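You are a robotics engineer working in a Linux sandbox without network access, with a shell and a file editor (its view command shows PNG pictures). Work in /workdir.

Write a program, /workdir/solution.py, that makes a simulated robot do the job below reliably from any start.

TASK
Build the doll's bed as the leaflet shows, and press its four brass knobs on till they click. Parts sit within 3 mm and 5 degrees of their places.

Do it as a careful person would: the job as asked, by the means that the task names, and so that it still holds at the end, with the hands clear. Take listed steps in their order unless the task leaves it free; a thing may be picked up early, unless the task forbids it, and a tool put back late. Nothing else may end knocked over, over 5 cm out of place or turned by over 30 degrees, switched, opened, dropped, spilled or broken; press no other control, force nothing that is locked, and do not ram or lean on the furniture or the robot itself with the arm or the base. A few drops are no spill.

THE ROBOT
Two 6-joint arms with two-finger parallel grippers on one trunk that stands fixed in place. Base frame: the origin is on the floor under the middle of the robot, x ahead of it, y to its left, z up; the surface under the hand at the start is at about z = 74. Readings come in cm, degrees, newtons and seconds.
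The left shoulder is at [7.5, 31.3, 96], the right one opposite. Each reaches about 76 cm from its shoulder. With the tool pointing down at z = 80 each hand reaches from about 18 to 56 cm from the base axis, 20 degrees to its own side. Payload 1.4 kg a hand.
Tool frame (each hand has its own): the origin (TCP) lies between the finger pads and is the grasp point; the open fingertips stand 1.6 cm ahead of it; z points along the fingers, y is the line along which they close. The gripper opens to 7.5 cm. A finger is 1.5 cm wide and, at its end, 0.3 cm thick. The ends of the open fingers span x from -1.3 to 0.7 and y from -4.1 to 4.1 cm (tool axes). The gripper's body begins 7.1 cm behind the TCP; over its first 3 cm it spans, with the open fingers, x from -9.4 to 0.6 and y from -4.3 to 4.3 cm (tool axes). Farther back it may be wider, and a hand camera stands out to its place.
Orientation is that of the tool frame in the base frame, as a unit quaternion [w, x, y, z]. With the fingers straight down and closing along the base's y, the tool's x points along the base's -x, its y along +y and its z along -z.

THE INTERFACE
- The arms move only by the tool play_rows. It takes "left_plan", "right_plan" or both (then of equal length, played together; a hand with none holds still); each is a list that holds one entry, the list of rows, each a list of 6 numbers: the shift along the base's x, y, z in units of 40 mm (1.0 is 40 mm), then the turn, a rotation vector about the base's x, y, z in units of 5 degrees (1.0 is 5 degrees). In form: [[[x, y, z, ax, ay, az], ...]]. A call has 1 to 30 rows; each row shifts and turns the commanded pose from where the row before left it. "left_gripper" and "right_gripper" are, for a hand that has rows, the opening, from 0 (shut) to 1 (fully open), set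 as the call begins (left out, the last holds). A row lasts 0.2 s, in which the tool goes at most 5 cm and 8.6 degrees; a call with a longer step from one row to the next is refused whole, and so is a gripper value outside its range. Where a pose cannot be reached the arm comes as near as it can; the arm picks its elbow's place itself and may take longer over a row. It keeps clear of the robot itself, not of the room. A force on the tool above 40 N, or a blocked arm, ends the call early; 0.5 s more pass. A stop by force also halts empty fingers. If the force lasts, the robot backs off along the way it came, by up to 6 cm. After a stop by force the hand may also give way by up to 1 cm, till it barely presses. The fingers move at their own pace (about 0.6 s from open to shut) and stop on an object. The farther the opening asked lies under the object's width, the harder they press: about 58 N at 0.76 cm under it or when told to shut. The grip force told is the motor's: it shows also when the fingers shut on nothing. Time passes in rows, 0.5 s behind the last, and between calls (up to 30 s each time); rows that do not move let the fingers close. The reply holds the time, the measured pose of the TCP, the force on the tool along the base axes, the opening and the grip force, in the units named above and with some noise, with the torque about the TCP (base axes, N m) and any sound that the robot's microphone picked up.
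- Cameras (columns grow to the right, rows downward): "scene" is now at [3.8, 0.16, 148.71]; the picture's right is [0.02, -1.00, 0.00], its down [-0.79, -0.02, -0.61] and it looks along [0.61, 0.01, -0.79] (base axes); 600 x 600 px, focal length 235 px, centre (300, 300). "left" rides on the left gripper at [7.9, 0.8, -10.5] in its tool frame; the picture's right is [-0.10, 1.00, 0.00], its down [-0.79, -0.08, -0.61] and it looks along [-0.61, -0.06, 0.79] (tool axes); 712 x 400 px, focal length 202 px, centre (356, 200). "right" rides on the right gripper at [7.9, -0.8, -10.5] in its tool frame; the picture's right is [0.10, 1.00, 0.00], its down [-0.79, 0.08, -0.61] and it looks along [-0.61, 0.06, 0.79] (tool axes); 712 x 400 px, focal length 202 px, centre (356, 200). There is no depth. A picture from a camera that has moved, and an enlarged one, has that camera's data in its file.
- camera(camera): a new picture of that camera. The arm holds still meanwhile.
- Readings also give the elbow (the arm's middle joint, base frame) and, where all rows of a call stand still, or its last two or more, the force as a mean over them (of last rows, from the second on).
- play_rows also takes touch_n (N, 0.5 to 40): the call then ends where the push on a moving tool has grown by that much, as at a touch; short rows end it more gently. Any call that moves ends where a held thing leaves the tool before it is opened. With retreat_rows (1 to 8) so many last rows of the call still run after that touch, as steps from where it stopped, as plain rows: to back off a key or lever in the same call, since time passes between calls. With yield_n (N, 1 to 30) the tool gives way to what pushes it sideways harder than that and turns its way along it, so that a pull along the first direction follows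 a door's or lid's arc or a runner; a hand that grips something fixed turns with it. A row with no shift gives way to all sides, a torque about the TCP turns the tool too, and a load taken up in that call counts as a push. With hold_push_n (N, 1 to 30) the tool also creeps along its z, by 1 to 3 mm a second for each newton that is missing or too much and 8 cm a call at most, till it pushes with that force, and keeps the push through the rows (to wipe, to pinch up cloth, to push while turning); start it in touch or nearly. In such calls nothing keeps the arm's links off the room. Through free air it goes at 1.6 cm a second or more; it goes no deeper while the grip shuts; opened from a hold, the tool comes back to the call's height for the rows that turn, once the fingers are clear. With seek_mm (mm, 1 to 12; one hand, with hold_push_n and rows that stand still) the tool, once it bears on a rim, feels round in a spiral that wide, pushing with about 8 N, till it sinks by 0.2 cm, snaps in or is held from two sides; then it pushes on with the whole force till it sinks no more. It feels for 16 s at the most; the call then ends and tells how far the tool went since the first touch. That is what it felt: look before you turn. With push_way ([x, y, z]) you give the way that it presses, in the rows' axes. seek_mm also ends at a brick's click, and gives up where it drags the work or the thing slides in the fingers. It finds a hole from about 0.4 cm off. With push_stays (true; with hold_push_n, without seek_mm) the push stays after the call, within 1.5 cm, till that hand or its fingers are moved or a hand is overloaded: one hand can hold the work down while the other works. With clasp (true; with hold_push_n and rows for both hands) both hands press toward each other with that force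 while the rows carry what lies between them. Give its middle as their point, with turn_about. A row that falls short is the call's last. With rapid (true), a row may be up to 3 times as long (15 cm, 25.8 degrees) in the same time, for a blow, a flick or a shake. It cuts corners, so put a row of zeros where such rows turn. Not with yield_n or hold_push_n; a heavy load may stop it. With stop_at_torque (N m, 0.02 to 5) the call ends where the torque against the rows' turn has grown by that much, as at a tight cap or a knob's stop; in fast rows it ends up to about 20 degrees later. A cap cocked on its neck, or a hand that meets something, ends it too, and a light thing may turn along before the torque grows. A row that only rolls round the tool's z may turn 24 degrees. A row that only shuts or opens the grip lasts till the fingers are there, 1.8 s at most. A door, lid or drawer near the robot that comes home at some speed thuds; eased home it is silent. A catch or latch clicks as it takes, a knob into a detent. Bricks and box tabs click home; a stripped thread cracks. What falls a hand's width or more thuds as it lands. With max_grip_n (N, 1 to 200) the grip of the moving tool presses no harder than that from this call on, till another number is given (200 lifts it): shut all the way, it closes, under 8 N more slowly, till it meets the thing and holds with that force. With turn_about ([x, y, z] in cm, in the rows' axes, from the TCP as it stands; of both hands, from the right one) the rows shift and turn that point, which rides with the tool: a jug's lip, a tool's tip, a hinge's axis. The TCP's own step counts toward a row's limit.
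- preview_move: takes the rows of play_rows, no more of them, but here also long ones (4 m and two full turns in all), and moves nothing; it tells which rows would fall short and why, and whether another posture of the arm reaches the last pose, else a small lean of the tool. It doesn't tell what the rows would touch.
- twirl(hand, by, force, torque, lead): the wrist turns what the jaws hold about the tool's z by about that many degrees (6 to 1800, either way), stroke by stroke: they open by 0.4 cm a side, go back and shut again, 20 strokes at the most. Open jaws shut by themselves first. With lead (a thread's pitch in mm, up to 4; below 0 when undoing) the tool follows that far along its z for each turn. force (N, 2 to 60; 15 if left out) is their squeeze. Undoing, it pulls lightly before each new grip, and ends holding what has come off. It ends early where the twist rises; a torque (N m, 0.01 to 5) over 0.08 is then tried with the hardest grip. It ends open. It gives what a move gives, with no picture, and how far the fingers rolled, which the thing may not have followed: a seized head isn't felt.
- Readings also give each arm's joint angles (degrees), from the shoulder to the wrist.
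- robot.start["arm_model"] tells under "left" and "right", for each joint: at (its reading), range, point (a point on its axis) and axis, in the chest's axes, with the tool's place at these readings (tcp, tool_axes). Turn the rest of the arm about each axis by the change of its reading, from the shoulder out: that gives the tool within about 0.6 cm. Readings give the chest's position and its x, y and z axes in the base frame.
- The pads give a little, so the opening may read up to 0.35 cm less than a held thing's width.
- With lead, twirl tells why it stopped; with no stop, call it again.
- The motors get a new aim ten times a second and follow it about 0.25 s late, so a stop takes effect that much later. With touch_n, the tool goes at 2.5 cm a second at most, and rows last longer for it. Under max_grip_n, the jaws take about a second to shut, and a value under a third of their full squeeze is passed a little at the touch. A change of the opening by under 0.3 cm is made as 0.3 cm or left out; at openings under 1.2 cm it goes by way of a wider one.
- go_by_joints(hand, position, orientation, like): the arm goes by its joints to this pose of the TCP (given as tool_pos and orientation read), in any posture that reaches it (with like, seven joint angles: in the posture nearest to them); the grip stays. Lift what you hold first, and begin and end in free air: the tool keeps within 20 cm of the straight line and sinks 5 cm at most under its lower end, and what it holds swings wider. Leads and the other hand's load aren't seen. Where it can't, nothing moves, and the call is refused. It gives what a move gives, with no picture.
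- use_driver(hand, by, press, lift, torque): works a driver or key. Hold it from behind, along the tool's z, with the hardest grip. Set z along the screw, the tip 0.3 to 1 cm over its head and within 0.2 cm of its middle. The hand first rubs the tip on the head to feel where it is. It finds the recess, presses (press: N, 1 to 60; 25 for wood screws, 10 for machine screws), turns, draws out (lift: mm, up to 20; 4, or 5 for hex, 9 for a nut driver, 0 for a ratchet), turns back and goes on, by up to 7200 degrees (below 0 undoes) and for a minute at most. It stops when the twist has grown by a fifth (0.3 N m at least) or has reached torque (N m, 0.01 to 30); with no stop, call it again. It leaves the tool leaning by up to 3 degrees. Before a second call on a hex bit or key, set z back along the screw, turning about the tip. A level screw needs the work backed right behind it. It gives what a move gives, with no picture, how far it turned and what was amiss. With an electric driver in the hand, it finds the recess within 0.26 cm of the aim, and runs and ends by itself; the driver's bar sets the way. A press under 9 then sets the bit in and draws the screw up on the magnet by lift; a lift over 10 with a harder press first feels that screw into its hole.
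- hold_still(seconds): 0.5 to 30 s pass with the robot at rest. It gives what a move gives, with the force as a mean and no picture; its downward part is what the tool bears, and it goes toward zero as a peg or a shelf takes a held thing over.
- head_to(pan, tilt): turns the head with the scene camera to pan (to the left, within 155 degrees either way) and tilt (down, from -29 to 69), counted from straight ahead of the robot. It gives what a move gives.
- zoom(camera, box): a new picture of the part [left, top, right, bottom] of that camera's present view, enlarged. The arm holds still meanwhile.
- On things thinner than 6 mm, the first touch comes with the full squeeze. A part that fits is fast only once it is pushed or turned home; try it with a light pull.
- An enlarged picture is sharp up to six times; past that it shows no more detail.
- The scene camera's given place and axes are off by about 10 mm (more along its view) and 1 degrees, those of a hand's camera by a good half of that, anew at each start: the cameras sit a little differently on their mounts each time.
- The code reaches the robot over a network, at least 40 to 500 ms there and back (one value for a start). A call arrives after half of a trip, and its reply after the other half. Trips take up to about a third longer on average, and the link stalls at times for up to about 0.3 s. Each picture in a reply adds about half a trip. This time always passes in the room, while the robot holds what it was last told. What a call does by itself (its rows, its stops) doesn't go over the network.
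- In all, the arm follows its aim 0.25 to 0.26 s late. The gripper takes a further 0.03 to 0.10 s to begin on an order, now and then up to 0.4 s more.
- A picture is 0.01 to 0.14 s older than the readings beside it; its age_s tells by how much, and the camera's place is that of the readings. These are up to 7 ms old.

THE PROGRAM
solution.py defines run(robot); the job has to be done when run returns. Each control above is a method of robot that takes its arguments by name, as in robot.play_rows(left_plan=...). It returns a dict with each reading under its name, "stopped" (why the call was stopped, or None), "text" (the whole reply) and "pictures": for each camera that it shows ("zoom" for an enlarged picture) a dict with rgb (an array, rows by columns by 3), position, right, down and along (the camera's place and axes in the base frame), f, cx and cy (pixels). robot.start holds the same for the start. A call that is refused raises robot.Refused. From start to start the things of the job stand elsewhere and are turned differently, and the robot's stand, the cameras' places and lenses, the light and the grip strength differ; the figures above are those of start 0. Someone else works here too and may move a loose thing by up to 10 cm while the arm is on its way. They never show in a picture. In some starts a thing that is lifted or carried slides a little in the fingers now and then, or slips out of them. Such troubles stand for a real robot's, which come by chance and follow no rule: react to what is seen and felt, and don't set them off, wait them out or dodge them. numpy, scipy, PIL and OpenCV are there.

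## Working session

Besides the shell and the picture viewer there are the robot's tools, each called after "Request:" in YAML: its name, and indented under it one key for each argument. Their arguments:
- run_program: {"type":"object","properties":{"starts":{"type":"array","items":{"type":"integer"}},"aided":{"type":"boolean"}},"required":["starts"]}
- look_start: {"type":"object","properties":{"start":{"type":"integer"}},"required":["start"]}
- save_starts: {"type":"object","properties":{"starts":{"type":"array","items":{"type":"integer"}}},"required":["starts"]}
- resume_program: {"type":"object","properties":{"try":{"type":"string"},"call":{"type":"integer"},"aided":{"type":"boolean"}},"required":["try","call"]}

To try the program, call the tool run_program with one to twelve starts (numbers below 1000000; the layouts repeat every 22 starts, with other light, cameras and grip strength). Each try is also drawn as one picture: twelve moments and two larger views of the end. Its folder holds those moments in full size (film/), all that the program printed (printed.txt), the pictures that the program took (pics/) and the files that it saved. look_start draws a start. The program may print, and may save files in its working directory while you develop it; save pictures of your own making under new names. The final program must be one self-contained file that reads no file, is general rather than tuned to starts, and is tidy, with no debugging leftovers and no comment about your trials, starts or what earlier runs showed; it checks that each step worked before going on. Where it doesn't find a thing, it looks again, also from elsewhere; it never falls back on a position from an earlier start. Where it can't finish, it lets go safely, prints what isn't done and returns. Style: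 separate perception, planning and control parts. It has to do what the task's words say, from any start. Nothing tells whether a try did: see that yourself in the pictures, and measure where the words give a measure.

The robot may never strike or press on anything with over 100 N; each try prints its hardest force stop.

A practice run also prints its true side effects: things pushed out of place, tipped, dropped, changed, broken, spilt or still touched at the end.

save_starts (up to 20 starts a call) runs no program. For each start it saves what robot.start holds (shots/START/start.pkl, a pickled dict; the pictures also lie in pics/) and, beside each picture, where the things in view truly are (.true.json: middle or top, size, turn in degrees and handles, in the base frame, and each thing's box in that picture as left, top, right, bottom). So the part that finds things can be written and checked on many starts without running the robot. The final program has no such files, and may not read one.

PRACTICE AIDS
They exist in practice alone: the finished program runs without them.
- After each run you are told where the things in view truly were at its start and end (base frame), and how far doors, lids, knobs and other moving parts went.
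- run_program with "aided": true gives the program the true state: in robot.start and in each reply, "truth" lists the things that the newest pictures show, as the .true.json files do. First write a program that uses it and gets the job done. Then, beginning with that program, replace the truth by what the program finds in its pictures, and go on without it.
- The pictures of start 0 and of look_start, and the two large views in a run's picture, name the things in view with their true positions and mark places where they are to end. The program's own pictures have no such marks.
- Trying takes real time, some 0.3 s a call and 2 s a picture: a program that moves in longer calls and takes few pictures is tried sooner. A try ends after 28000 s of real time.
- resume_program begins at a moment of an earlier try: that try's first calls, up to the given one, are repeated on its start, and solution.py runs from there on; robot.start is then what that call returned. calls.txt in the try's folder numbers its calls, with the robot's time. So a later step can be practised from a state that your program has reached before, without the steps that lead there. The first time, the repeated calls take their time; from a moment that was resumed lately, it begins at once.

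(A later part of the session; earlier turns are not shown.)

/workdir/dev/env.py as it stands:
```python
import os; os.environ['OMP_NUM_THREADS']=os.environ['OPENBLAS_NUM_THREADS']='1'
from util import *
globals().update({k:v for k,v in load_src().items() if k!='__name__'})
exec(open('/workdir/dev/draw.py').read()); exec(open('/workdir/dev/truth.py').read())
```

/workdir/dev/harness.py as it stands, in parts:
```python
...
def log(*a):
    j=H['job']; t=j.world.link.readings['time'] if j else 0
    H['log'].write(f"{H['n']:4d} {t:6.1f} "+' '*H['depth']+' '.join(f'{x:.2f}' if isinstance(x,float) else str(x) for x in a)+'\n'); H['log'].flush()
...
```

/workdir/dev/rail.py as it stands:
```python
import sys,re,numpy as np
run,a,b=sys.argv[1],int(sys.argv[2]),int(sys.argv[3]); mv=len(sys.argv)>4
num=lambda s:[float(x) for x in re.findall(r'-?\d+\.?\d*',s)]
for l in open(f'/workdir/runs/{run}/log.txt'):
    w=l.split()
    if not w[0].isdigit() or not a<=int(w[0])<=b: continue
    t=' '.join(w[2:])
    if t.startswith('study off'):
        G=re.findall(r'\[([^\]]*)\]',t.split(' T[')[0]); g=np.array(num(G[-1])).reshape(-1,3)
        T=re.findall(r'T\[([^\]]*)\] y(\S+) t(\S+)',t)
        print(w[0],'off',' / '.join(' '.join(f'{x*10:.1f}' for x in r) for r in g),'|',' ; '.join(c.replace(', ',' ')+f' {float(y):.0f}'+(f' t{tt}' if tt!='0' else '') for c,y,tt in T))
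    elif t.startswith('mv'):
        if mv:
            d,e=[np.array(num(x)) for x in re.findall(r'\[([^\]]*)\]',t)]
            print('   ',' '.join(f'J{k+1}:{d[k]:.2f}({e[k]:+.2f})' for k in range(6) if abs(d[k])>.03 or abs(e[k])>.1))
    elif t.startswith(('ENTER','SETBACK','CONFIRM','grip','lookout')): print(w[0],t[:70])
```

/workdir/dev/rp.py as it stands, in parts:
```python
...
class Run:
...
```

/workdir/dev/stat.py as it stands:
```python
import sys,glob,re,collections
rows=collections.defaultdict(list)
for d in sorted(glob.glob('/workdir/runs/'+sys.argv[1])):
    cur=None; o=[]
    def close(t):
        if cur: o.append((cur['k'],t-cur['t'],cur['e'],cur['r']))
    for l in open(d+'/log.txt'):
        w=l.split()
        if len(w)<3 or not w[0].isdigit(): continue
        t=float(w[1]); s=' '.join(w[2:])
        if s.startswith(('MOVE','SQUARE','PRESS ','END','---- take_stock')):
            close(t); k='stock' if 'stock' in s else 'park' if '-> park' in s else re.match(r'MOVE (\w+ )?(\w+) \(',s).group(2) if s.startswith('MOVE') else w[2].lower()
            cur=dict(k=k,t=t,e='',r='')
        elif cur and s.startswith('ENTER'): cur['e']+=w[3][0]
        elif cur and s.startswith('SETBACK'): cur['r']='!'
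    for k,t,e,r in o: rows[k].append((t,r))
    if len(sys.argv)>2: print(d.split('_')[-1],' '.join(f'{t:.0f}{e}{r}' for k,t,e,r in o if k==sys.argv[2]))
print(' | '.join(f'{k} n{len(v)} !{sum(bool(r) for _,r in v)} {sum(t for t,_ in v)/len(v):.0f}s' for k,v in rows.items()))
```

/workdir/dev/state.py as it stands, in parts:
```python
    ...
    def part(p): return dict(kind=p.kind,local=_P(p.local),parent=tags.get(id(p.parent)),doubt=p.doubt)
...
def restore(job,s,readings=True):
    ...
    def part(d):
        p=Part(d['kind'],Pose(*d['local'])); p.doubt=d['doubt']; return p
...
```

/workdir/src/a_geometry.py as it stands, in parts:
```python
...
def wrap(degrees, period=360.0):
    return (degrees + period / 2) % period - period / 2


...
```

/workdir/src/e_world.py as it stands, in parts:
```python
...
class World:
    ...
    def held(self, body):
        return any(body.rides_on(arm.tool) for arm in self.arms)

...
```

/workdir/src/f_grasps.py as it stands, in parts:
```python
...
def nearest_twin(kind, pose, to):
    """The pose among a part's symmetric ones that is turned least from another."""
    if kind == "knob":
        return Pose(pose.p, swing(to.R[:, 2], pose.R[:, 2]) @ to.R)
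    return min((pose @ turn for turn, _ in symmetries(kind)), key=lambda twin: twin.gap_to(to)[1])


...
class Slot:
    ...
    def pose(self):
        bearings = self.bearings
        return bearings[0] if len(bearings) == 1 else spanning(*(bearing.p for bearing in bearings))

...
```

```bash
cd /workdir && for k in rail slat panel knob end press square; do echo "-- $k"; python dev/stat.py '019_*' $k | head -8; done; python dev/stat.py '019_*'
```

```text
-- rail
start10 118TTTT 434TTFTFTFTTTTF! 214TTFTT
start12 156TTTT 243TTFTFT
start15 74TTTT 117TTTT
start19 170TTTFTTFT 103TTTT
start24 99TTTT 622TTTTFTFFFFFFF! 176FTTF! 266TTTFF! 42! 38! 65!
start25 86TTTT 250TTTFFFTTTTTT! 309TTFFTTTTFFTTT! 118TTTF! 196TTTTTTT
start4 105TTTT 169TFTT! 172TFFTT! 469TTFTFFFFFFFTTFF! 17! 191TTFFFFFF! 260TTFFFFF!
start5 124TTTTTT 435TTTFFFFFTTFFTFTT! 192TTTFTTTFT
-- slat
start10 60T 70T 65T 58T 64T
start12 76T 61T 68T 16! 86T 73T
start15 49T 55T 68FT 57T 52T
start19 54T 59T 61FT 62T 50T
start24 
start25 66FT 49T 55T 76FT 50T
start4 
start5 69FT 50T 71FT 50T 63T
-- panel
start10 75T 58T
start12 17! 108T 80T
start15 73T 57T
start19 80T 52T
start24 
start25 69T 39T
start4 
start5 125FT 46T
-- knob
start10 59T 66T 81FT 65T
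start12 19 87T 14! 73T
start15 54T 12 47T 53T 102FFT
start19 93T 54T 55T 57T
start24 
start25 53T 46T 51T 29
start4 
start5 54T 54T 49T 97FFFF!
-- end
start10 42 53
start12 48 60
start15 13! 26 38
start19 32 43
start24 42 53
start25 35 50
start4 33 40
start5 30 57
-- press
start10 22 34! 26 29
start12 33 67!
start15 21 25 15 24 20
start19 20 4! 6! 6! 27 26
start24 
start25 23 4! 23 18
start4 
start5 19 19 21
-- square
start10 26 38 28
start12 47 60 66
start15 15 32 46 34
start19 33 16 15 42 41 38
start24 30 52
start25 26 37 30 34 40 39 37 38
start4 45 32 28 25 33
start5 34 25 38 38 30
park n61 !5 26s | end n17 !1 41s | rail n31 !17 194s | square n36 !0 35s | stock n38 !9 17s | slat n31 !1 60s | panel n13 !1 68s | knob n25 !2 57s | press n24 !6 22s
```

```bash
cd /workdir && grep -n "near rail" runs/019_start24/log.txt | head -4 | cut -c1-170; python dev/rail.py 019_start24 330 760 | cut -c1-150 | head -150
```

```text
265: 226  387.3 ---- fill near rail
266: 226  387.3  MOVE rail (51.84,15.23,74.90 y-0.0 t0.0) -> near rail (39.44,-8.45,79.33 y-90.8 t0.0) left cost 3.6 rough False lean 30
762: 754 1009.8   SETBACK the near rail doesn't go in
778: 766 1038.7 ---- fill near rail
331 off 1.2 -2.4 45.4 / 1.3 -1.7 37.0 | 39.8 -8.7 86.0 -91 ; 45.7 -21.8 81.5 88 ; 46.0 5.0 83.5 -90
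336 off -7.5 -0.8 34.7 / -7.5 -1.0 35.8 | 40.0 -7.9 85.4 -91 t2 ; 45.7 -21.8 81.5 88 ; 46.0 5.0 83.5 -90
349 off -3.0 1.3 29.5 / -3.0 1.0 27.4 | 40.1 -8.3 84.7 -91 t2 ; 45.7 -21.8 81.5 88 ; 46.0 5.0 83.5 -90
356 off -5.1 -0.5 13.2 / -5.1 -0.9 17.0 | 39.9 -8.1 83.4 -91 t3 ; 45.6 -21.8 81.5 88 ; 46.0 5.0 83.5 -90
356 ENTER True
364 off -3.1 0.2 21.3 / -3.1 1.6 21.5 | 40.1 -8.3 84.0 -91 t2 ; 45.7 -21.8 81.5 88 ; 46.0 5.0 83.5 -90
370 off -4.9 -0.4 9.3 / -4.9 -0.0 13.8 | 40.0 -8.1 83.1 -91 t3 ; 45.6 -21.8 81.5 88 ; 46.0 5.0 83.5 -90
375 off -4.2 -0.2 8.4 / -4.2 0.2 11.7 | 40.0 -8.1 82.9 -91 t3 ; 45.6 -21.8 81.5 88 ; 46.0 5.0 83.5 -90
375 ENTER True
382 off -3.8 0.6 12.9 / -3.8 0.3 13.2 | 40.0 -8.2 83.2 -91 t2 ; 45.6 -21.8 81.5 88 ; 46.0 5.0 83.5 -90
391 off -1.8 -0.2 13.6 / -1.8 0.5 11.6 | 40.0 -8.3 83.1 -91 t2 ; 45.6 -21.8 81.5 88 ; 46.0 5.0 83.5 -90
398 off -2.2 0.2 13.4 / -2.2 0.4 12.0 | 40.0 -8.3 83.1 -91 t2 ; 45.6 -21.8 81.5 88 ; 46.0 5.0 83.5 -90
406 off -3.1 0.0 8.3 / -3.0 -0.0 5.5 | 40.0 -8.2 82.6 -91 t1 ; 45.6 -21.8 81.5 88 ; 46.0 5.0 83.5 -90
412 off -3.6 0.3 14.0 / -3.6 0.5 8.4 | 40.0 -8.1 83.0 -91 t2 ; 45.5 -21.8 81.5 88 ; 46.0 5.0 83.5 -90
412 ENTER False
422 off -4.5 -0.4 13.8 / -4.5 0.2 12.2 | 39.9 -8.1 83.2 -91 t3 ; 45.5 -21.8 81.5 88 ; 46.0 5.0 83.5 -90
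434 off -4.5 0.1 10.5 / -4.5 -0.0 10.3 | 40.0 -8.2 82.9 -91 t3 ; 45.5 -21.8 81.5 88 ; 46.1 4.9 83.5 -90
446 off -4.4 0.1 11.2 / -4.4 -0.0 9.8 | 40.0 -8.2 82.9 -91 t3 ; 45.6 -21.8 81.5 88 ; 46.2 4.9 83.5 -90
454 off -3.3 1.7 15.5 / -3.3 0.5 14.1 | 40.1 -8.3 83.4 -91 t3 ; 45.6 -21.9 81.5 89 ; 46.2 4.9 83.5 -90
460 off -4.0 0.3 3.3 / -4.0 0.3 4.8 | 40.1 -8.2 82.3 -91 t3 ; 45.6 -21.9 81.5 88 ; 46.2 4.9 83.5 -90
460 ENTER True
467 off -0.1 0.6 4.0 / -0.1 0.0 3.1 | 40.1 -8.6 82.2 -91 t3 ; 45.6 -22.1 81.5 90 ; 46.2 4.9 83.5 -90
477 off 1.2 0.8 5.3 / 1.2 1.3 4.2 | 40.1 -8.7 82.3 -92 t3 ; 45.6 -22.1 81.5 90 ; 46.2 4.9 83.5 -90
485 off 0.9 1.0 -0.7 / 0.9 0.8 0.8 | 40.1 -8.7 81.9 -91 t4 ; 45.6 -22.1 81.6 90 ; 46.2 4.9 83.5 -90
490 off 0.4 1.0 8.0 / 0.4 1.7 7.5 | 40.2 -8.7 82.6 -91 t4 ; 45.6 -22.2 81.5 90 ; 46.2 4.9 83.5 -90
490 ENTER False
502 off 0.3 1.2 7.0 / 0.3 1.1 6.0 | 40.1 -8.6 82.5 -91 t4 ; 45.6 -22.1 81.5 90 ; 46.2 4.9 83.5 -90
514 off 0.4 1.1 3.4 / 0.4 0.8 1.6 | 40.1 -8.6 82.1 -91 t4 ; 45.6 -22.1 81.5 90 ; 46.2 4.9 83.5 -90
526 off 1.0 1.3 3.7 / 1.0 0.8 2.2 | 40.1 -8.6 82.1 -91 t4 ; 45.6 -22.1 81.5 90 ; 46.2 4.9 83.5 -90
534 off 1.2 1.2 -0.7 / 1.2 0.8 0.5 | 40.1 -8.6 81.8 -91 t4 ; 45.6 -22.1 81.5 90 ; 46.2 4.9 83.5 -90
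542 off 0.6 1.2 1.7 / 0.6 1.1 2.0 | 40.1 -8.6 82.0 -91 t4 ; 45.6 -22.1 81.5 90 ; 46.2 4.9 83.5 -90
542 ENTER False
554 off 0.2 1.2 6.1 / 0.2 0.8 1.6 | 40.0 -8.5 82.2 -91 t5 ; 45.5 -22.1 81.5 90 ; 46.1 4.9 83.5 -90
562 off 0.7 1.1 3.3 / 0.7 0.7 2.8 | 40.0 -8.6 82.1 -91 t4 ; 45.5 -22.1 81.5 90 ; 46.1 4.9 83.5 -90
570 off 1.0 1.3 -0.8 / 1.0 -0.1 0.1 | 40.0 -8.6 81.8 -91 t4 ; 45.5 -22.1 81.5 90 ; 46.1 4.9 83.5 -90
578 off 1.1 1.4 0.2 / 1.1 0.2 1.3 | 40.0 -8.6 81.9 -91 t4 ; 45.5 -22.1 81.5 90 ; 46.1 4.9 83.5 -90
578 ENTER False
586 off 0.6 1.1 2.0 / 0.6 0.9 2.8 | 40.0 -8.5 82.0 -92 t4 ; 45.4 -22.0 81.5 89 ; 46.1 5.0 83.5 -90
594 off 0.6 1.2 0.2 / 0.6 1.2 1.8 | 40.0 -8.5 81.9 -92 t4 ; 45.4 -22.0 81.5 89 ; 46.1 5.0 83.5 -90
600 off 1.3 1.3 2.1 / 1.3 1.0 2.9 | 40.0 -8.5 82.1 -92 t4 ; 45.4 -22.0 81.5 89 ; 46.1 5.0 83.5 -90
600 ENTER False
607 off 1.4 0.9 6.0 / 1.4 0.5 3.2 | 40.0 -8.3 82.3 -92 t3 ; 45.3 -21.9 81.5 89 ; 46.1 5.1 83.5 -91
614 off 1.5 0.7 5.0 / 1.5 0.8 2.5 | 40.0 -8.3 82.2 -92 t4 ; 45.3 -21.9 81.5 89 ; 46.1 5.1 83.5 -91
626 off 1.9 1.1 6.8 / 1.9 0.9 4.7 | 39.9 -8.3 82.4 -92 t4 ; 45.2 -21.9 81.5 88 ; 46.1 5.1 83.5 -91
634 off 1.3 1.2 3.5 / 1.3 0.9 2.1 | 39.9 -8.2 82.1 -92 t4 ; 45.2 -21.9 81.5 88 ; 46.1 5.2 83.5 -91
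639 off 1.9 1.3 -4.1 / 1.9 0.9 0.7 | 39.9 -8.2 81.7 -92 t4 ; 45.2 -21.8 81.5 88 ; 46.1 5.2 83.5 -91
647 off 2.1 1.3 -0.4 / 2.1 0.3 3.5 | 39.9 -8.2 82.0 -92 t5 ; 45.2 -21.9 81.5 88 ; 46.1 5.2 83.5 -91
647 ENTER False
654 off 2.0 0.8 5.0 / 2.0 0.7 4.1 | 39.8 -8.2 82.3 -92 t3 ; 45.1 -21.8 81.5 88 ; 46.1 5.2 83.5 -91
659 off 1.4 0.7 5.3 / 1.4 1.5 4.8 | 39.9 -8.1 82.4 -92 t3 ; 45.1 -21.8 81.5 88 ; 46.1 5.2 83.5 -92
667 off 1.5 0.8 -5.1 / 1.6 1.1 1.6 | 39.8 -8.1 81.6 -92 t4 ; 45.1 -21.8 81.5 88 ; 46.1 5.2 83.5 -92
673 off 1.8 0.9 2.8 / 1.9 2.1 6.8 | 39.9 -8.2 82.3 -92 t4 ; 45.2 -21.9 81.5 88 ; 46.1 5.2 83.5 -91
673 ENTER False
678 off 1.6 0.2 4.6 / 1.6 1.2 3.1 | 39.9 -8.1 82.2 -92 t2 ; 45.1 -21.8 81.5 88 ; 46.1 5.2 83.5 -92
686 off 1.5 0.8 4.8 / 1.5 1.0 3.1 | 39.9 -8.1 82.3 -92 t2 ; 45.2 -21.8 81.5 88 ; 46.1 5.2 83.5 -92
698 off 1.5 0.9 4.9 / 1.5 0.9 3.4 | 39.9 -8.1 82.3 -92 t2 ; 45.2 -21.8 81.5 88 ; 46.1 5.2 83.5 -92
710 off 1.6 0.8 5.0 / 1.6 0.9 3.9 | 39.9 -8.1 82.3 -92 t2 ; 45.2 -21.8 81.5 88 ; 46.1 5.2 83.5 -92
718 off 1.7 0.2 -0.3 / 1.7 0.6 0.1 | 39.8 -8.1 81.9 -92 t2 ; 45.2 -21.8 81.5 88 ; 46.1 5.2 83.5 -92
723 off 2.0 0.6 3.1 / 2.0 0.9 2.4 | 39.9 -8.1 82.1 -92 t2 ; 45.2 -21.8 81.5 88 ; 46.0 5.2 83.5 -92
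723 ENTER False
734 off 3.8 6.6 46.1 / 4.0 0.9 37.4 | 40.2 -8.3 86.0 -91 ; 45.2 -21.7 81.5 88 ; 46.0 5.3 83.5 -92
739 off -0.3 -0.5 35.4 / -0.2 -1.2 36.3 | 39.7 -7.9 85.5 -92 t2 ; 45.2 -21.7 81.5 88 ; 46.0 5.3 83.5 -92
749 off 8.0 5.1 38.4 / 8.0 5.0 31.8 | 40.3 -8.7 85.4 -92 t1 ; 45.2 -21.7 81.5 87 ; 46.0 5.3 83.5 -92
754 SETBACK the near rail doesn't go in
760 grip 4.00 -> 3.98
```

```bash
cd /workdir && cat dev/state.py; cat > dev/rail2.py <<'EOF'
import sys,re; sys.path.insert(0,'/workdir/dev')
from rp import *
r=Run(sys.argv[1]); a,b=int(sys.argv[2]),int(sys.argv[3]); W=r.W
L={}; ev={}
for l in open(r.d+'/log.txt'):
    w=l.split()
    if w[0].isdigit():
        t=' '.join(w[2:])
        if t.startswith('study off'): L[int(w[0])]=re.findall(r'T\[([^\]]*)\] y(\S+) t(\S+)',t)
        elif t.startswith(('ENTER','SETBACK','CONFIRM')): ev[int(w[0])]=ev.get(int(w[0]),'')+' '+t[:30]
for f in r.R:
    if f['t']=='fit' and a<=f['n']<=b and f['n'] in L:
        restore(r.job,f['after']); S=r.job.planner.slots; p=[p for p in W.parts if W.held(p)][0]
        if p.kind!='rail': continue
        sl=[s for s in S if s.part is None][0]; g=nearest_twin('rail',p.pose,sl.pose); o=''
        for s,be in zip((-1,1),sl.bearings):
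            d=(g(np.array([s*13.5,0,0]))-be.p)@sl.pose.R*10; o+=f'{d[0]:5.1f}{d[1]:5.1f}{d[2]:5.1f} /'
        T=L[f['n']]
        print(f['n'],o,f'roll {np.degrees(g.R[2,1]):4.1f} tilt {g.tilt:.1f} T{T[0][2] if T else "?"} yaw {wrap(S[1].part.pose.yaw,180):.1f} {wrap(S[0].part.pose.yaw,180):.1f} T',*[f'{wrap(float(t[1])-90,180):.0f}'+('t'+t[2])*(t[2]!='0') for t in T[1:]],ev.get(f['n'],''))
EOF
python dev/rail2.py 019_start24 330 760
```

```text
import pickle,time,traceback,os,json,glob
def _P(p): return (p.p.copy(),p.R.copy())
def snap(job):
    W=job.world; tags={id(W.bed):'bed',**{id(a.tool):a.side for a in W.arms},**{id(p):k for k,p in enumerate(W.parts)}}
    def part(p): return dict(kind=p.kind,local=_P(p.local),parent=tags.get(id(p.parent)),doubt=p.doubt)
    idx=lambda p: W.parts.index(p) if p in W.parts else None
    cams={id(W.scene):'scene',**{id(a.camera):a.side for a in W.arms}}
    S=job.planner.slots
    return dict(scene=_P(W.scene.local),board=_P(W.board.local),bed=_P(W.bed.local),felt={cams[id(k)]:v for k,v in W.felt.items()},
        readings={k:v for k,v in W.link.readings.items() if k not in('pictures','arm_model')},clicked=[S.index(s) for s in job.clicked],
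        arms=[dict(cam=_P(a.camera.local),x=a.calibration.x.copy(),P=a.calibration.P.copy(),at=a.calibration.looked_at.copy(),aim=a.drive.aim.copy(),adrift=a.drive.adrift,lead=(a.drive.lasting.copy(),a.drive.passing.copy(),a.drive.learnt_at.copy()),
                   load=idx(job.hands[a].load),origin=job.hands[a].origin and _P(job.hands[a].origin),grasp=job.hands[a].grasp and (_P(job.hands[a].grasp.local),job.hands[a].grasp.width)) for a in W.arms],
        parts=[part(p) for p in W.parts],holder=W.holder and part(W.holder),site=S and _P(S[0].pose@Pose((0,-END_SPACING/2,0))),slots=[idx(s.part) for s in S])
def restore(job,s,readings=True):
    W=job.world; cams={'scene':W.scene,**{a.side:a.camera for a in W.arms}}
    def part(d):
        p=Part(d['kind'],Pose(*d['local'])); p.doubt=d['doubt']; return p
    W.scene.local,W.board.local,W.bed.local=(Pose(*s[k]) for k in('scene','board','bed')); W.felt={cams[k]:v for k,v in s['felt'].items()}
    if readings: W.link.readings={**W.link.readings,**s['readings']}
    W.parts=[part(d) for d in s['parts']]; W.holder=s['holder'] and part(s['holder'])
    tags={'bed':W.bed,None:None,**{a.side:a.tool for a in W.arms},**dict(enumerate(W.parts))}
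    for p,d in zip(W.parts,s['parts']): p.parent=tags[d['parent']]
    for a,d in zip(W.arms,s['arms']):
        a.camera.local=Pose(*d['cam']); c=a.calibration; c.x,c.P,c.looked_at=d['x'].copy(),d['P'].copy(),d['at'].copy(); a.drive.aim=d['aim']; a.drive.adrift=d.get('adrift',False)
        if isinstance(d['lead'],tuple): a.drive.lasting,a.drive.passing,a.drive.learnt_at=d['lead']
        h=job.hands[a]; h.origin=d.get('origin') and Pose(*d['origin']); h.load=None if d['load'] is None else W.parts[d['load']]; h.grasp=d['grasp'] and Grasp(Pose(*d['grasp'][0]),d['grasp'][1],0)
    if s['site']:
        job.planner.slots=bed_slots(Pose(*s['site']))
        for sl,k in zip(job.planner.slots,s['slots']):
            if k is not None: sl.part=W.parts[k]; sl.part.slot=sl
        job.clicked={job.planner.slots[k] for k in s.get('clicked',[])}
    W.update()
class FakeRobot:
    Refused=RuntimeError
    def __init__(s,st): s.start=st
def records(d):
    out=[]
    with open(d+'/rec.pkl','rb') as f:
        while True:
            try: out.append(pickle.load(f))
            except Exception: return out
331  -6.0  2.4 50.5 / -2.6  1.7 51.1 / roll  0.2 tilt 0.2 T0 yaw -2.7 -1.0 T -2 0 
336   2.9  0.8 40.2 /  6.3  1.0 50.2 / roll -0.0 tilt 2.1 T2 yaw -2.7 -1.0 T -2 0 
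349  -1.4 -1.3 34.8 /  2.0 -1.0 41.7 / roll -1.8 tilt 2.3 T2 yaw -2.6 -1.0 T -2 0 
356   1.3  0.5 18.5 /  4.4  0.9 31.4 / roll -0.8 tilt 2.8 T3 yaw -2.8 -1.1 T -2 0  ENTER True
364  -0.9 -0.2 26.6 /  2.3 -1.6 35.8 / roll -1.4 tilt 2.4 T2 yaw -2.8 -1.0 T -2 0 
370   1.5  0.4 14.7 /  4.3  0.0 28.2 / roll -0.5 tilt 2.9 T3 yaw -2.8 -1.1 T -2 0 
375   0.9  0.2 13.7 /  3.8 -0.2 26.0 / roll -0.7 tilt 2.7 T3 yaw -2.8 -1.1 T -2 0  ENTER True
382   0.2 -0.6 18.2 /  3.3 -0.3 27.5 / roll -1.4 tilt 2.4 T2 yaw -2.8 -1.0 T -2 0 
391  -1.6  0.2 18.9 /  1.4 -0.5 25.9 / roll -1.4 tilt 2.1 T2 yaw -2.7 -1.0 T -2 0 
398  -1.3 -0.2 18.7 /  1.7 -0.4 26.3 / roll -1.5 tilt 2.2 T2 yaw -2.8 -1.0 T -2 0 
406  -0.1 -0.0 13.5 /  2.8  0.0 19.8 / roll -0.8 tilt 1.6 T1 yaw -2.8 -1.1 T -2 0 
412   0.4 -0.3 19.4 /  3.2 -0.5 22.7 / roll -1.4 tilt 1.6 T2 yaw -2.7 -1.0 T -2 0  ENTER False
422   0.9  0.4 19.1 /  4.0 -0.2 26.5 / roll -2.6 tilt 3.1 T3 yaw -2.8 -1.0 T -2 0 
434   0.7 -0.1 15.8 /  4.1  0.0 24.6 / roll -2.4 tilt 3.0 T3 yaw -2.6 -0.7 T -2 0 
446   0.8 -0.1 16.5 /  4.0  0.0 24.1 / roll -2.5 tilt 3.0 T3 yaw -2.3 -0.6 T -2 0 
454   0.4 -1.7 20.8 /  2.7 -0.5 28.4 / roll -2.6 tilt 3.0 T3 yaw -1.9 -0.6 T -1 0 
460   1.1 -0.3  8.7 /  3.8 -0.3 19.2 / roll -1.8 tilt 2.8 T3 yaw -2.2 -0.5 T -2 0  ENTER True
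467   0.8 -0.6  9.2 / -0.1 -0.0 17.3 / roll -2.4 tilt 3.0 T3 yaw -0.7 -0.4 T 0 0 
477   0.7 -0.8 10.4 / -1.4 -1.3 18.4 / roll -2.9 tilt 3.3 T3 yaw -0.4 -0.4 T 0 0 
485   0.8 -1.0  4.5 / -1.0 -0.8 15.0 / roll -2.8 tilt 3.6 T4 yaw -0.6 -0.4 T 0 0 
490   1.0 -1.0 13.2 / -0.4 -1.7 21.7 / roll -3.1 tilt 3.6 T4 yaw -0.3 -0.2 T 0 0  ENTER False
502   0.8 -1.2 12.2 / -0.2 -1.1 20.2 / roll -3.7 tilt 4.1 T4 yaw -0.7 -0.5 T 0 0 
514   0.8 -1.1  8.5 / -0.2 -0.8 15.8 / roll -3.8 tilt 4.1 T4 yaw -0.7 -0.4 T 0 0 
526   0.7 -1.3  8.9 / -0.7 -0.8 16.4 / roll -3.9 tilt 4.2 T4 yaw -0.8 -0.7 T 0 0 
534   1.0 -1.2  4.5 / -0.9 -0.8 14.7 / roll -3.6 tilt 4.2 T4 yaw -0.9 -0.8 T 0 0 
542   1.1 -1.2  6.9 / -0.1 -1.1 16.1 / roll -3.9 tilt 4.4 T4 yaw -0.8 -0.7 T 0 0  ENTER False
554   1.0 -1.2 11.2 /  0.2 -0.8 15.8 / roll -4.9 tilt 5.0 T5 yaw -0.9 -0.8 T 0 0 
562   0.9 -1.1  8.5 / -0.3 -0.7 17.0 / roll -3.9 tilt 4.3 T4 yaw -0.9 -0.8 T 0 0 
570   0.9 -1.3  4.4 / -0.5  0.1 14.3 / roll -3.7 tilt 4.2 T4 yaw -1.0 -0.6 T 0 0 
578   1.0 -1.4  5.4 / -0.4 -0.2 15.4 / roll -4.0 tilt 4.5 T4 yaw -0.9 -0.7 T 0 0  ENTER False
586   1.2 -1.1  7.2 /  0.1 -0.9 17.0 / roll -3.7 tilt 4.2 T4 yaw -1.1 -0.8 T -1 0 
594   1.1 -1.2  5.4 /  0.1 -1.2 16.0 / roll -3.7 tilt 4.4 T4 yaw -1.1 -1.0 T -1 0 
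600   1.1 -1.3  7.2 /  0.1 -1.0 17.1 / roll -4.2 tilt 4.7 T4 yaw -1.3 -1.1 T -1 0  ENTER False
607   1.0 -0.9 11.2 / -0.1 -0.5 17.3 / roll -3.0 tilt 3.3 T3 yaw -1.7 -1.5 T -1 -1 
614   1.0 -0.7 10.1 / -0.2 -0.8 16.7 / roll -3.1 tilt 3.4 T4 yaw -1.9 -1.7 T -1 -1 
626   0.5 -1.1 12.0 / -0.7 -0.9 18.8 / roll -4.0 tilt 4.3 T4 yaw -2.0 -1.9 T -2 -1 
634   1.2 -1.2  8.7 /  0.1 -0.9 16.3 / roll -3.8 tilt 4.2 T4 yaw -2.2 -2.0 T -2 -1 
639   1.1 -1.3  1.1 / -0.5 -0.9 14.8 / roll -3.5 tilt 4.6 T4 yaw -2.4 -2.3 T -2 -1 
647   1.0 -1.3  4.7 / -0.8 -0.3 17.6 / roll -3.6 tilt 4.5 T5 yaw -2.3 -2.2 T -2 -1  ENTER False
654   0.5 -0.8 10.1 / -0.7 -0.7 18.3 / roll -2.6 tilt 3.2 T3 yaw -2.5 -2.3 T -2 -1 
659   1.1 -0.7 10.5 / -0.2 -1.5 19.0 / roll -2.8 tilt 3.4 T3 yaw -2.5 -2.4 T -2 -2 
667   1.1 -0.8  0.0 / -0.2 -1.1 15.7 / roll -2.3 tilt 4.1 T4 yaw -2.9 -2.5 T -2 -2 
673   1.0 -0.9  7.9 / -0.7 -2.1 20.9 / roll -2.7 tilt 3.9 T4 yaw -2.4 -2.2 T -2 -1  ENTER False
678   1.0 -0.2  9.8 / -0.2 -1.2 17.2 / roll -1.5 tilt 2.2 T2 yaw -2.5 -2.3 T -2 -2 
686   1.0 -0.8 10.0 / -0.2 -1.0 17.3 / roll -1.5 tilt 2.2 T2 yaw -2.5 -2.4 T -2 -2 
698   1.0 -0.9 10.1 / -0.2 -0.9 17.6 / roll -1.6 tilt 2.3 T2 yaw -2.6 -2.5 T -2 -2 
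710   1.0 -0.8 10.2 / -0.3 -0.9 18.0 / roll -1.4 tilt 2.2 T2 yaw -2.7 -2.5 T -2 -2 
718   1.2 -0.2  4.8 / -0.3 -0.6 14.2 / roll -1.3 tilt 2.4 T2 yaw -2.8 -2.7 T -2 -2 
723   0.5 -0.6  8.3 / -0.6 -0.9 16.5 / roll -1.4 tilt 2.3 T2 yaw -2.8 -2.7 T -2 -2  ENTER False
734  -2.3 -6.6 51.1 / -3.9 -0.9 51.4 / roll -0.2 tilt 0.2 T0 yaw -3.1 -3.1 T -2 -2 
739   2.2  0.5 40.6 /  0.5  1.2 50.5 / roll  0.1 tilt 2.1 T2 yaw -3.0 -3.3 T -2 -2 
749  -6.6 -5.1 43.3 / -7.7 -5.0 45.7 / roll -0.5 tilt 0.7 T1 yaw -3.1 -3.1 T -3 -2 
```

```bash
cd /workdir
c(){ awk -v a=$2 -v b=$3 '$1>=a && $1<=b' runs/019_start$1/log.txt | sed 's/  */ /g' | cut -c1-${4:-170}; echo; }; c 19 1178 1196; c 5 50 58; c 12 44 52; c 25 2245 2262
```

```text
1180 1270.2 FIT#193 v4 q0.89 | bed 0.00,0.1 | knob 0.04,2.3 q0.88/336 (55.11,-13.06,89.17 y44.8 t2.3) | tool 0.01,0.0 | tool 0.12,0.1 | T(46.54,13.90,74.90 y0.5 t0.0) S[-
1180 1270.2 CONFIRM True far knob of the short end (55.11,-13.06,89.17 y0.4 t2.3) slot (55.13,-13.09,89.16 y0.4 t0.0) T[54.8, -13.1, 88.9] y-129.0 t0 d[-0.32 -0.05 0.03]
1180 1270.2 ---- press far knob of the short end
1181 1277.2 mv l 23 d [ 15.88 -51.7 -18.32 57.18 -53.1 -90.41] e [ 0.01 -0.18 -0.1 0. -0.72 -0.29]
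1181 1277.2 PRESS (55.11,-13.06,89.17 y0.4 t2.3) right lean 22
1182 1280.7 mv r 12 d [ 4.25 33.29 -74.65 79.52 19.07 25.46] e [-0.1 -0.07 -0.16 -0.03 -0.13 -0.23]
1186 1280.7 FIT#194 v4 q0.90 | bed 0.04,0.1 | tool 1.10,0.6 | tool 0.31,0.4 | T(46.58,13.93,74.90 y0.4 t0.0) S[-0.17 -0.05] 0.0 1.2s
1186 1280.7 room 5.00 1.40
1186 1280.7 SETBACK a pose is out of reach
1186 1280.7 ---- take_stock
1187 1286.9 mv r 16 d [-23.56 -88.32 49.71 3.02 -3.5 -17.82] e [-0.41 -0.19 -0.29 0.28 -0.5 -0.1 ]
1187 1286.9 SURVEY
1191 1286.9 FIT#195 v1 q0.88 | bed 0.04,0.1 | T(46.56,13.87,74.90 y0.4 t0.0) S[-0.14 0. ] -0.0 0.4s
1191 1286.9 ---- press far knob of the short end
1191 1286.9 PRESS (55.15,-13.05,89.16 y1.4 t1.3) right lean 21
1192 1293.1 mv r 16 d [ 24.63 92.04 -55.35 0.73 5.64 16.99] e [-0.14 -0.03 -0.75 2.28 -0.15 -0.01]
1196 1293.1 FIT#196 v4 q0.86 | bed 0.03,0.1 | tool 0.08,0.1 | tool 0.12,0.5 | T(46.57,13.92,74.90 y0.4 t0.0) S[-0.15 -0.05] 0.0 1.1s
1196 1293.1 room 5.00 1.40
1196 1293.1 SETBACK a pose is out of reach
1196 1293.1 ---- take_stock

 50 112.7 found ['knob(39.68,9.65,76.00 y17.6 t90.2)']
 50 112.7 inspect False knob (41.59,1.59,76.00 y-30.3 t88.9) moved 0.00,0 T[39.2, 9.2, 76.0] y17.0 t90 d[-2.54 7.35 0.01]
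 50 112.7 SETBACK the knob isn't where it was
 50 112.7 ---- take_stock
 51 119.7 mv l 27 d [ 55.52 -89. 19.32 14.02 12.8 -69.63] e [-1.22 -0.18 -0.12 0.25 -0.49 -0.78]
 51 119.7 SURVEY
 55 119.7 FIT#10 v1 q0.88 | bed 0.00,0.0 0.2s
 55 119.7 ---- fill tall end
 55 119.7 MOVE knob (59.57,-0.03,76.00 y106.3 t90.6) -> park (33.46,46.41,76.20 y-51.7 t90.0) left cost 8.2 rough True lean 45
 56 128.1 mv l 22 d [-27.38 97.22 -31.31 -46.16 34.24 40.66] e [-0.03 0.03 -0.49 -0.09 -0.03 -0.18]
 57 128.1 FIT#11 v1 q0.87 | tool 0.27,0.8 0.1s
 58 128.1 inspect True knob (59.55,-0.03,76.00 y96.8 t95.2) moved 0.02,10 T[58.8, -1.0, 76.0] y-74.0 t90 d[-0.45 -0.93 -0.03]
 58 128.1 room 4.40 0.60
 58 128.1 SETBACK a pose is out of reach
 58 128.1 ---- take_stock

 44 115.8 grip 4.87 -> 4.90
 45 118.2 mv r 5 d [ -0. -10.09 -3.14 13.19 -0.05 -0.01] e [ 0.02 -0.19 -0.45 0.38 0.05 0.09]
 45 118.2 ---- fill tall end
 45 118.2 MOVE knob (57.04,-15.83,76.00 y-92.7 t86.9) -> park (38.89,-27.07,76.20 y79.2 t90.0) right cost 7.9 rough True lean 30
 46 126.0 mv r 27 d [ 27.33 53.24 -82.11 61.51 -22.19 106.82] e [-0.21 -0.2 -0.13 0.61 0.27 -0.55]
 47 127.2 anchor r [-0.03 -0.02 -0.05 0.02 0.03 -0.04]
 48 127.2 FIT#9 v1 q0.84 | tool 0.33,2.0 0.1s
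 49 127.2 inspect True knob (57.41,-15.26,76.00 y-105.0 t96.2) moved 0.67,15 T[57.0, -15.6, 76.0] y-103.0 t90 d[-0.7 -0.26 -0.03]
 49 127.2 ---- fill tall end
 49 127.2 MOVE knob (57.41,-15.26,76.00 y-105.0 t96.2) -> park (38.59,-27.16,76.20 y-47.4 t90.0) right cost 8.9 rough False lean 16
 50 134.5 mv r 17 d [ 9.23 8.12 -25.94 5.41 19.65 -68.33] e [-0.14 2.06 -0.51 0.74 -0.24 0.22]
 51 134.5 FIT#10 v1 q0.85 | tool 0.22,0.8 0.1s
 52 134.5 inspect True knob (57.21,-15.42,76.00 y-102.8 t87.3) moved 0.25,9 T[57.0, -15.6, 76.0] y-103.0 t90 d[-0.5 -0.11 0.01]
 52 134.5 room 5.00 1.40
 52 134.5 SETBACK a pose is out of reach
 52 134.5 ---- take_stock

2245 2139.2 FIT#353 v4 q0.90 | bed 0.04,0.1 | knob 0.00,1.0 q0.89/191 (54.64,-15.38,90.35 y27.1 t1.6) | tool 0.03,0.1 | tool 0.03,0.0 | T(46.40,11.69,74.90 y-0.5 t0.0) S[
2245 2139.2 study off [0.05 0.02 0.49] T[55.5, -14.4, 90.1] y-104.0 t0 d[0.86 0.98 0.05] T[46.9, -14.4, 81.5] y-90.0 t0 d[ 0.89 0.94 -0.03]
2246 2141.6 mv r 2 d [0. 1.05 0. 0. 0. 0. ] e [ 0.06 0.05 0.01 -0.02 0.09 -0.02]
2250 2141.6 FIT#354 v4 q0.91 | bed 0.03,0.0 | knob 0.03,2.5 q0.89/194 (54.53,-15.35,89.39 y24.9 t2.1) | tool 0.03,0.1 | tool 0.04,0.1 | T(46.39,11.70,74.90 y-0.5 t0.0) S[
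2250 2141.6 study off [-0.04 0.04 -0.47] T[55.4, -14.5, 89.1] y-104.0 t1 d[0.88 0.85 0.01] T[46.9, -14.4, 81.5] y-90.0 t0 d[ 0.91 0.93 -0.03]
2250 2141.6 ENTER True
2250 2141.6 room 4.87 1.40
2251 2143.5 grip 4.87 -> 4.83
2252 2145.3 mv r 4 d [ 0. -3.64 -3.67 7.28 -0. -0.02] e [ 0. -0.34 -0.08 -0.18 -0.06 0.04]
2256 2145.3 FIT#355 v4 q0.90 | bed 0.02,0.1 | knob 0.07,2.5 q0.91/335 (54.47,-15.38,89.17 y25.5 t2.5) | tool 0.03,0.1 | tool 0.03,0.2 | T(46.41,11.70,74.90 y-0.6 t0.0) S[
2256 2145.3 CONFIRM True far knob of the short end (54.47,-15.38,89.17 y-0.6 t2.5) slot (54.54,-15.42,89.16 y-0.5 t0.0) T[55.4, -14.4, 88.9] y-104.0 t0 d[0.92 0.97 0.03]
2256 2145.3 ---- press far knob of the short end
2257 2150.6 mv l 16 d [ 18.92 -57.83 -1.43 38.28 -46.58 -43.06] e [ 0.01 -0.42 -0.25 0.07 -0.2 -0.2 ]
2257 2150.6 PRESS (54.47,-15.38,89.17 y-0.6 t2.5) right lean 21
2258 2154.1 mv r 12 d [ 3.97 31.62 -70.68 74.65 18.19 25.6 ] e [ 0.02 -0.6 1.02 -0.66 -0.08 -0.02]
2262 2154.1 FIT#356 v4 q0.89 | bed 0.07,0.1 | tool 0.41,0.6 | tool 0.09,0.5 | T(46.40,11.76,74.90 y-0.7 t0.0) S[-0.11 -0.04] 0.2 0.6s
2262 2154.1 room 5.00 1.40
2262 2154.1 SETBACK a pose is out of reach
2262 2154.1 ---- take_stock
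```

```bash
cd /workdir && sed -n 92,215p src/b_robot.py; cat > /tmp/k.py <<'EOF'
import sys; sys.path.insert(0,'/workdir/dev')
from rp import *
np.set_printoptions(precision=1,suppress=True,linewidth=200)
for s in (19,5,12,25,24,4):
    r=Run(f'019_start{s}')
    for l in open(r.d+'/log.txt'):
        if 'out of reach' in l:
            n=int(l.split()[0]); m=[x for x in r.R if x['t']=='move' and x['n']<=n][-1]; print(s,n,m['n'],m['side'],m['q'],m['goal'])
print(r.W.arms[0].linkage.low,r.W.arms[0].linkage.high)
EOF
python /tmp/k.py
```

```text
    def from_reading(self, angles):
        return (np.array(angles)[self.LISTED] - self.UPRIGHT) * self.signs

    def chain(self, q):
        """Places of the six joints and the TCP, and the axes of the six links."""
        q = np.asarray(q, float)
        places, axes, R = [np.broadcast_to(self.base, q.shape[:-1] + (3,))], [], np.eye(3)
        for j in range(6):
            R = R @ spin(self.AXES[j], q[..., j])
            axes.append(R)
            places.append(places[-1] + R @ self.LINKS[j])
        return places, axes

    def pose(self, q):
        places, axes = self.chain(q)
        return Pose(places[-1], axes[-1])

    def jacobian(self, q):
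        """Shift (cm) and turn (radians) of the tool for a degree of each joint."""
        places, axes = self.chain(q)
        ways = np.array([R[:, k] for R, k in zip(axes, self.AXES)])
        return np.radians(np.c_[cross(ways, places[-1] - np.array(places[:-1])), ways].T)

    def levers(self, q):
        """How much the hand's weight bears on the four middle joints, about 1 for a usual load."""
        places, axes = self.chain(q)
        weight = (places[4] + places[6]) / 2
        return np.stack([cross(weight - places[j], -EZ + 0 * weight)[..., None, :]
                         @ axes[j][..., self.AXES[j], None] / reach
                         for j, reach in ((1, 30), (2, 30), (3, 15), (4, 15))], -1)[..., 0, 0, :]

    def solve(self, p, R):
        """Joint angles, elbow up, for one tool pose or many; NaN where it is too far."""
        wrist = p - R @ self.LINKS[5] - self.base
        heading = np.degrees(np.arctan2(wrist[..., 1], wrist[..., 0]))
        R = spin(2, -heading) @ R
        side = -np.arcsin(np.clip(R[..., 1, 2], -1, 1))
        roll = np.arctan2(R[..., 1, 0], R[..., 1, 1])
        pitch = (np.arctan2(R[..., 0, 2], R[..., 2, 2]) + 1) % (2 * np.pi) - 1
        out = np.hypot(wrist[..., 0], wrist[..., 1]) - self.LINKS[0, 0] - self.LINKS[3, 2] * np.sin(pitch)
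        up = wrist[..., 2] - self.LINKS[3, 2] * np.cos(pitch)
        upper, fore = norm(self.LINKS[1]), norm(self.LINKS[2])
        cosine = (out ** 2 + up ** 2 - upper ** 2 - fore ** 2) / (2 * upper * fore)
        bend = np.arccos(np.where(np.abs(cosine) <= 1, cosine, np.nan))
        shoulder = np.arctan2(out, up) - np.arctan2(fore * np.sin(bend), upper + fore * np.cos(bend))
        elbow = bend - np.arctan2(self.LINKS[2, 0], self.LINKS[2, 2])
        rest = np.degrees([shoulder, elbow, pitch - shoulder - elbow, side, roll])
        return np.stack([heading, *rest], -1)

    def room(self, q):
        """Degrees left to the nearest joint limit."""
        return np.nan_to_num(np.minimum(q - self.low, self.high - q), nan=-99).min(-1)


class Calibration:
    """Tracks how far an arm truly stands from its readings, as a Kalman filter.

    The state holds six joint offsets, the sag of four joints under the arm's weight, a shift of
    the base, and six joint errors that hold only near the pose of the last look.
    """

    SPREAD = np.r_[np.full(6, 2.0), np.full(4, 0.8), 1.4, 1.4, 0.4, 0.15, 0.15, 0.15, 0.3, 0.3, 0.3]
    DRIFT = 0.012
    NEAR = 70.0
    LOCAL = slice(13, 19)

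    def __init__(self, linkage):
        self.linkage = linkage
        self.x = np.zeros(len(self.SPREAD))
        self.P = np.diag(self.SPREAD ** 2)
        self.looked_at = np.zeros(6)

    def _kept(self, q):
        return np.exp(-np.linalg.norm(q - self.looked_at, axis=-1) / self.NEAR)

    def error(self, q):
        """True joint angles less the read ones."""
        error = self.x[:6] + self._kept(q)[..., None] * self.x[self.LOCAL]
        error[..., 1:5] += self.x[6:10] * self.linkage.levers(q)
        return error

    @property
    def shift(self):
        return self.x[10:13]

    def chain(self, q):
        places, axes = self.linkage.chain(q + self.error(q))
        return [place + self.shift for place in places], axes

    def pose(self, q):
        places, axes = self.chain(q)
        return Pose(places[-1], axes[-1])

    def solve(self, p, R):
        """The readings at which the tool truly has this pose."""
        true = self.linkage.solve(p - self.shift, R)
        return true - self.error(true - self.error(true))

    def _predict(self, q):
        kept, scale = self._kept(q), np.ones(len(self.x))
        scale[self.LOCAL] = kept
        fresh = np.full(len(self.x), self.DRIFT ** 2 * (1 - kept))
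        fresh[self.LOCAL] = self.SPREAD[self.LOCAL] ** 2 * (1 - kept ** 2 + 0.03)
        J = self.linkage.jacobian(q + self.error(q))
        H = np.c_[J, J[:, 1:5] * self.linkage.levers(q), np.eye(6, 3), J]
        return self.x * scale, self.P * np.outer(scale, scale) + np.diag(fresh), H

    def doubt(self, q):
        """Uncertainty of the tool's pose, as a basis for `Fit`."""
        _, P, H = self._predict(q)
        return np.linalg.cholesky(H @ P @ H.T + 1e-12 * np.eye(6))

    def learn(self, q, pose, covariance):
        """Takes in a fitted tool pose; the covariance is in units of `doubt`."""
        doubt, expected = self.doubt(q), self.pose(q)
        x, P, H = self._predict(q)
        gain = P @ np.linalg.solve(doubt, H).T
        self.x, self.looked_at = x, q.copy()
        for _ in range(2):
            self.x = self.x + gain @ np.linalg.solve(doubt, expected.twist_to(pose))
            expected = self.pose(q)
        self.P = P - gain @ (np.eye(6) - covariance) @ gain.T
19 1186 1182 right [18.6 53.3 35.3 72.   3.5 17.8] [18.7 53.4 35.5 72.   3.6 18. ]
19 1196 1192 right [19.1 56.8 28.6 78.3  5.  16.9] [19.2 56.9 29.4 76.   5.1 16.9]
19 1207 1203 right [19.1 55.4 31.5 76.9  4.7 15.9] [19.  56.3 30.4 75.6  4.5 16. ]
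5 58 56 left [-23.6  62.1  53.1  29.   33.7  39.7] [-23.6  62.   53.6  29.1  33.7  39.9]
12 52 50 right [  8.5  74.6  25.8  69.3 -11.5  23.3] [  8.6  72.6  26.3  68.5 -11.2  23.1]
25 1253 1248 left [-44.4  59.8  40.7  82.4   0.3  46.4] [-44.3  59.4  40.6  82.4   0.2  46.5]
25 2262 2258 right [16.6 52.9 36.4 71.9  2.6 19.3] [16.5 53.5 35.4 72.6  2.7 19.3]
24 911 906 left [-49.2  66.   30.8  65.1  21.2  38.5] [-49.2  64.   32.5  63.7  21.5  38.6]
24 1256 1251 right [-16.3  -3.3 112.4  68.1 -48.8 -89.3] [-16.2  -3.2 112.4  68.5 -48.8 -89.1]
24 1289 1284 right [-15.9  -3.2 111.8  68.5 -48.5 -89. ] [-15.9  -3.3 112.5  68.3 -48.6 -88.9]
24 1320 1315 right [-15.7  -3.4 112.6  67.2 -48.3 -88.1] [-15.6  -3.3 112.4  68.  -48.6 -88.7]
4 1324 1319 left [-52.9  63.5  26.9  64.5  14.7  28.3] [-53.3  61.7  28.7  62.8  15.1  28.7]
4 1602 1597 left [-57.9  66.9  21.7  64.8  11.1  24. ] [-57.9  65.6  25.1  62.3  11.6  24.3]
4 1933 1928 left [-57.3  57.1  43.9  49.2  12.6  23.8] [-57.4  57.4  43.3  49.9  13.4  24. ]
[-173.  -88.   22.  -88.  -88. -118.] [148. 118. 175.  88.  88. 118.]
```

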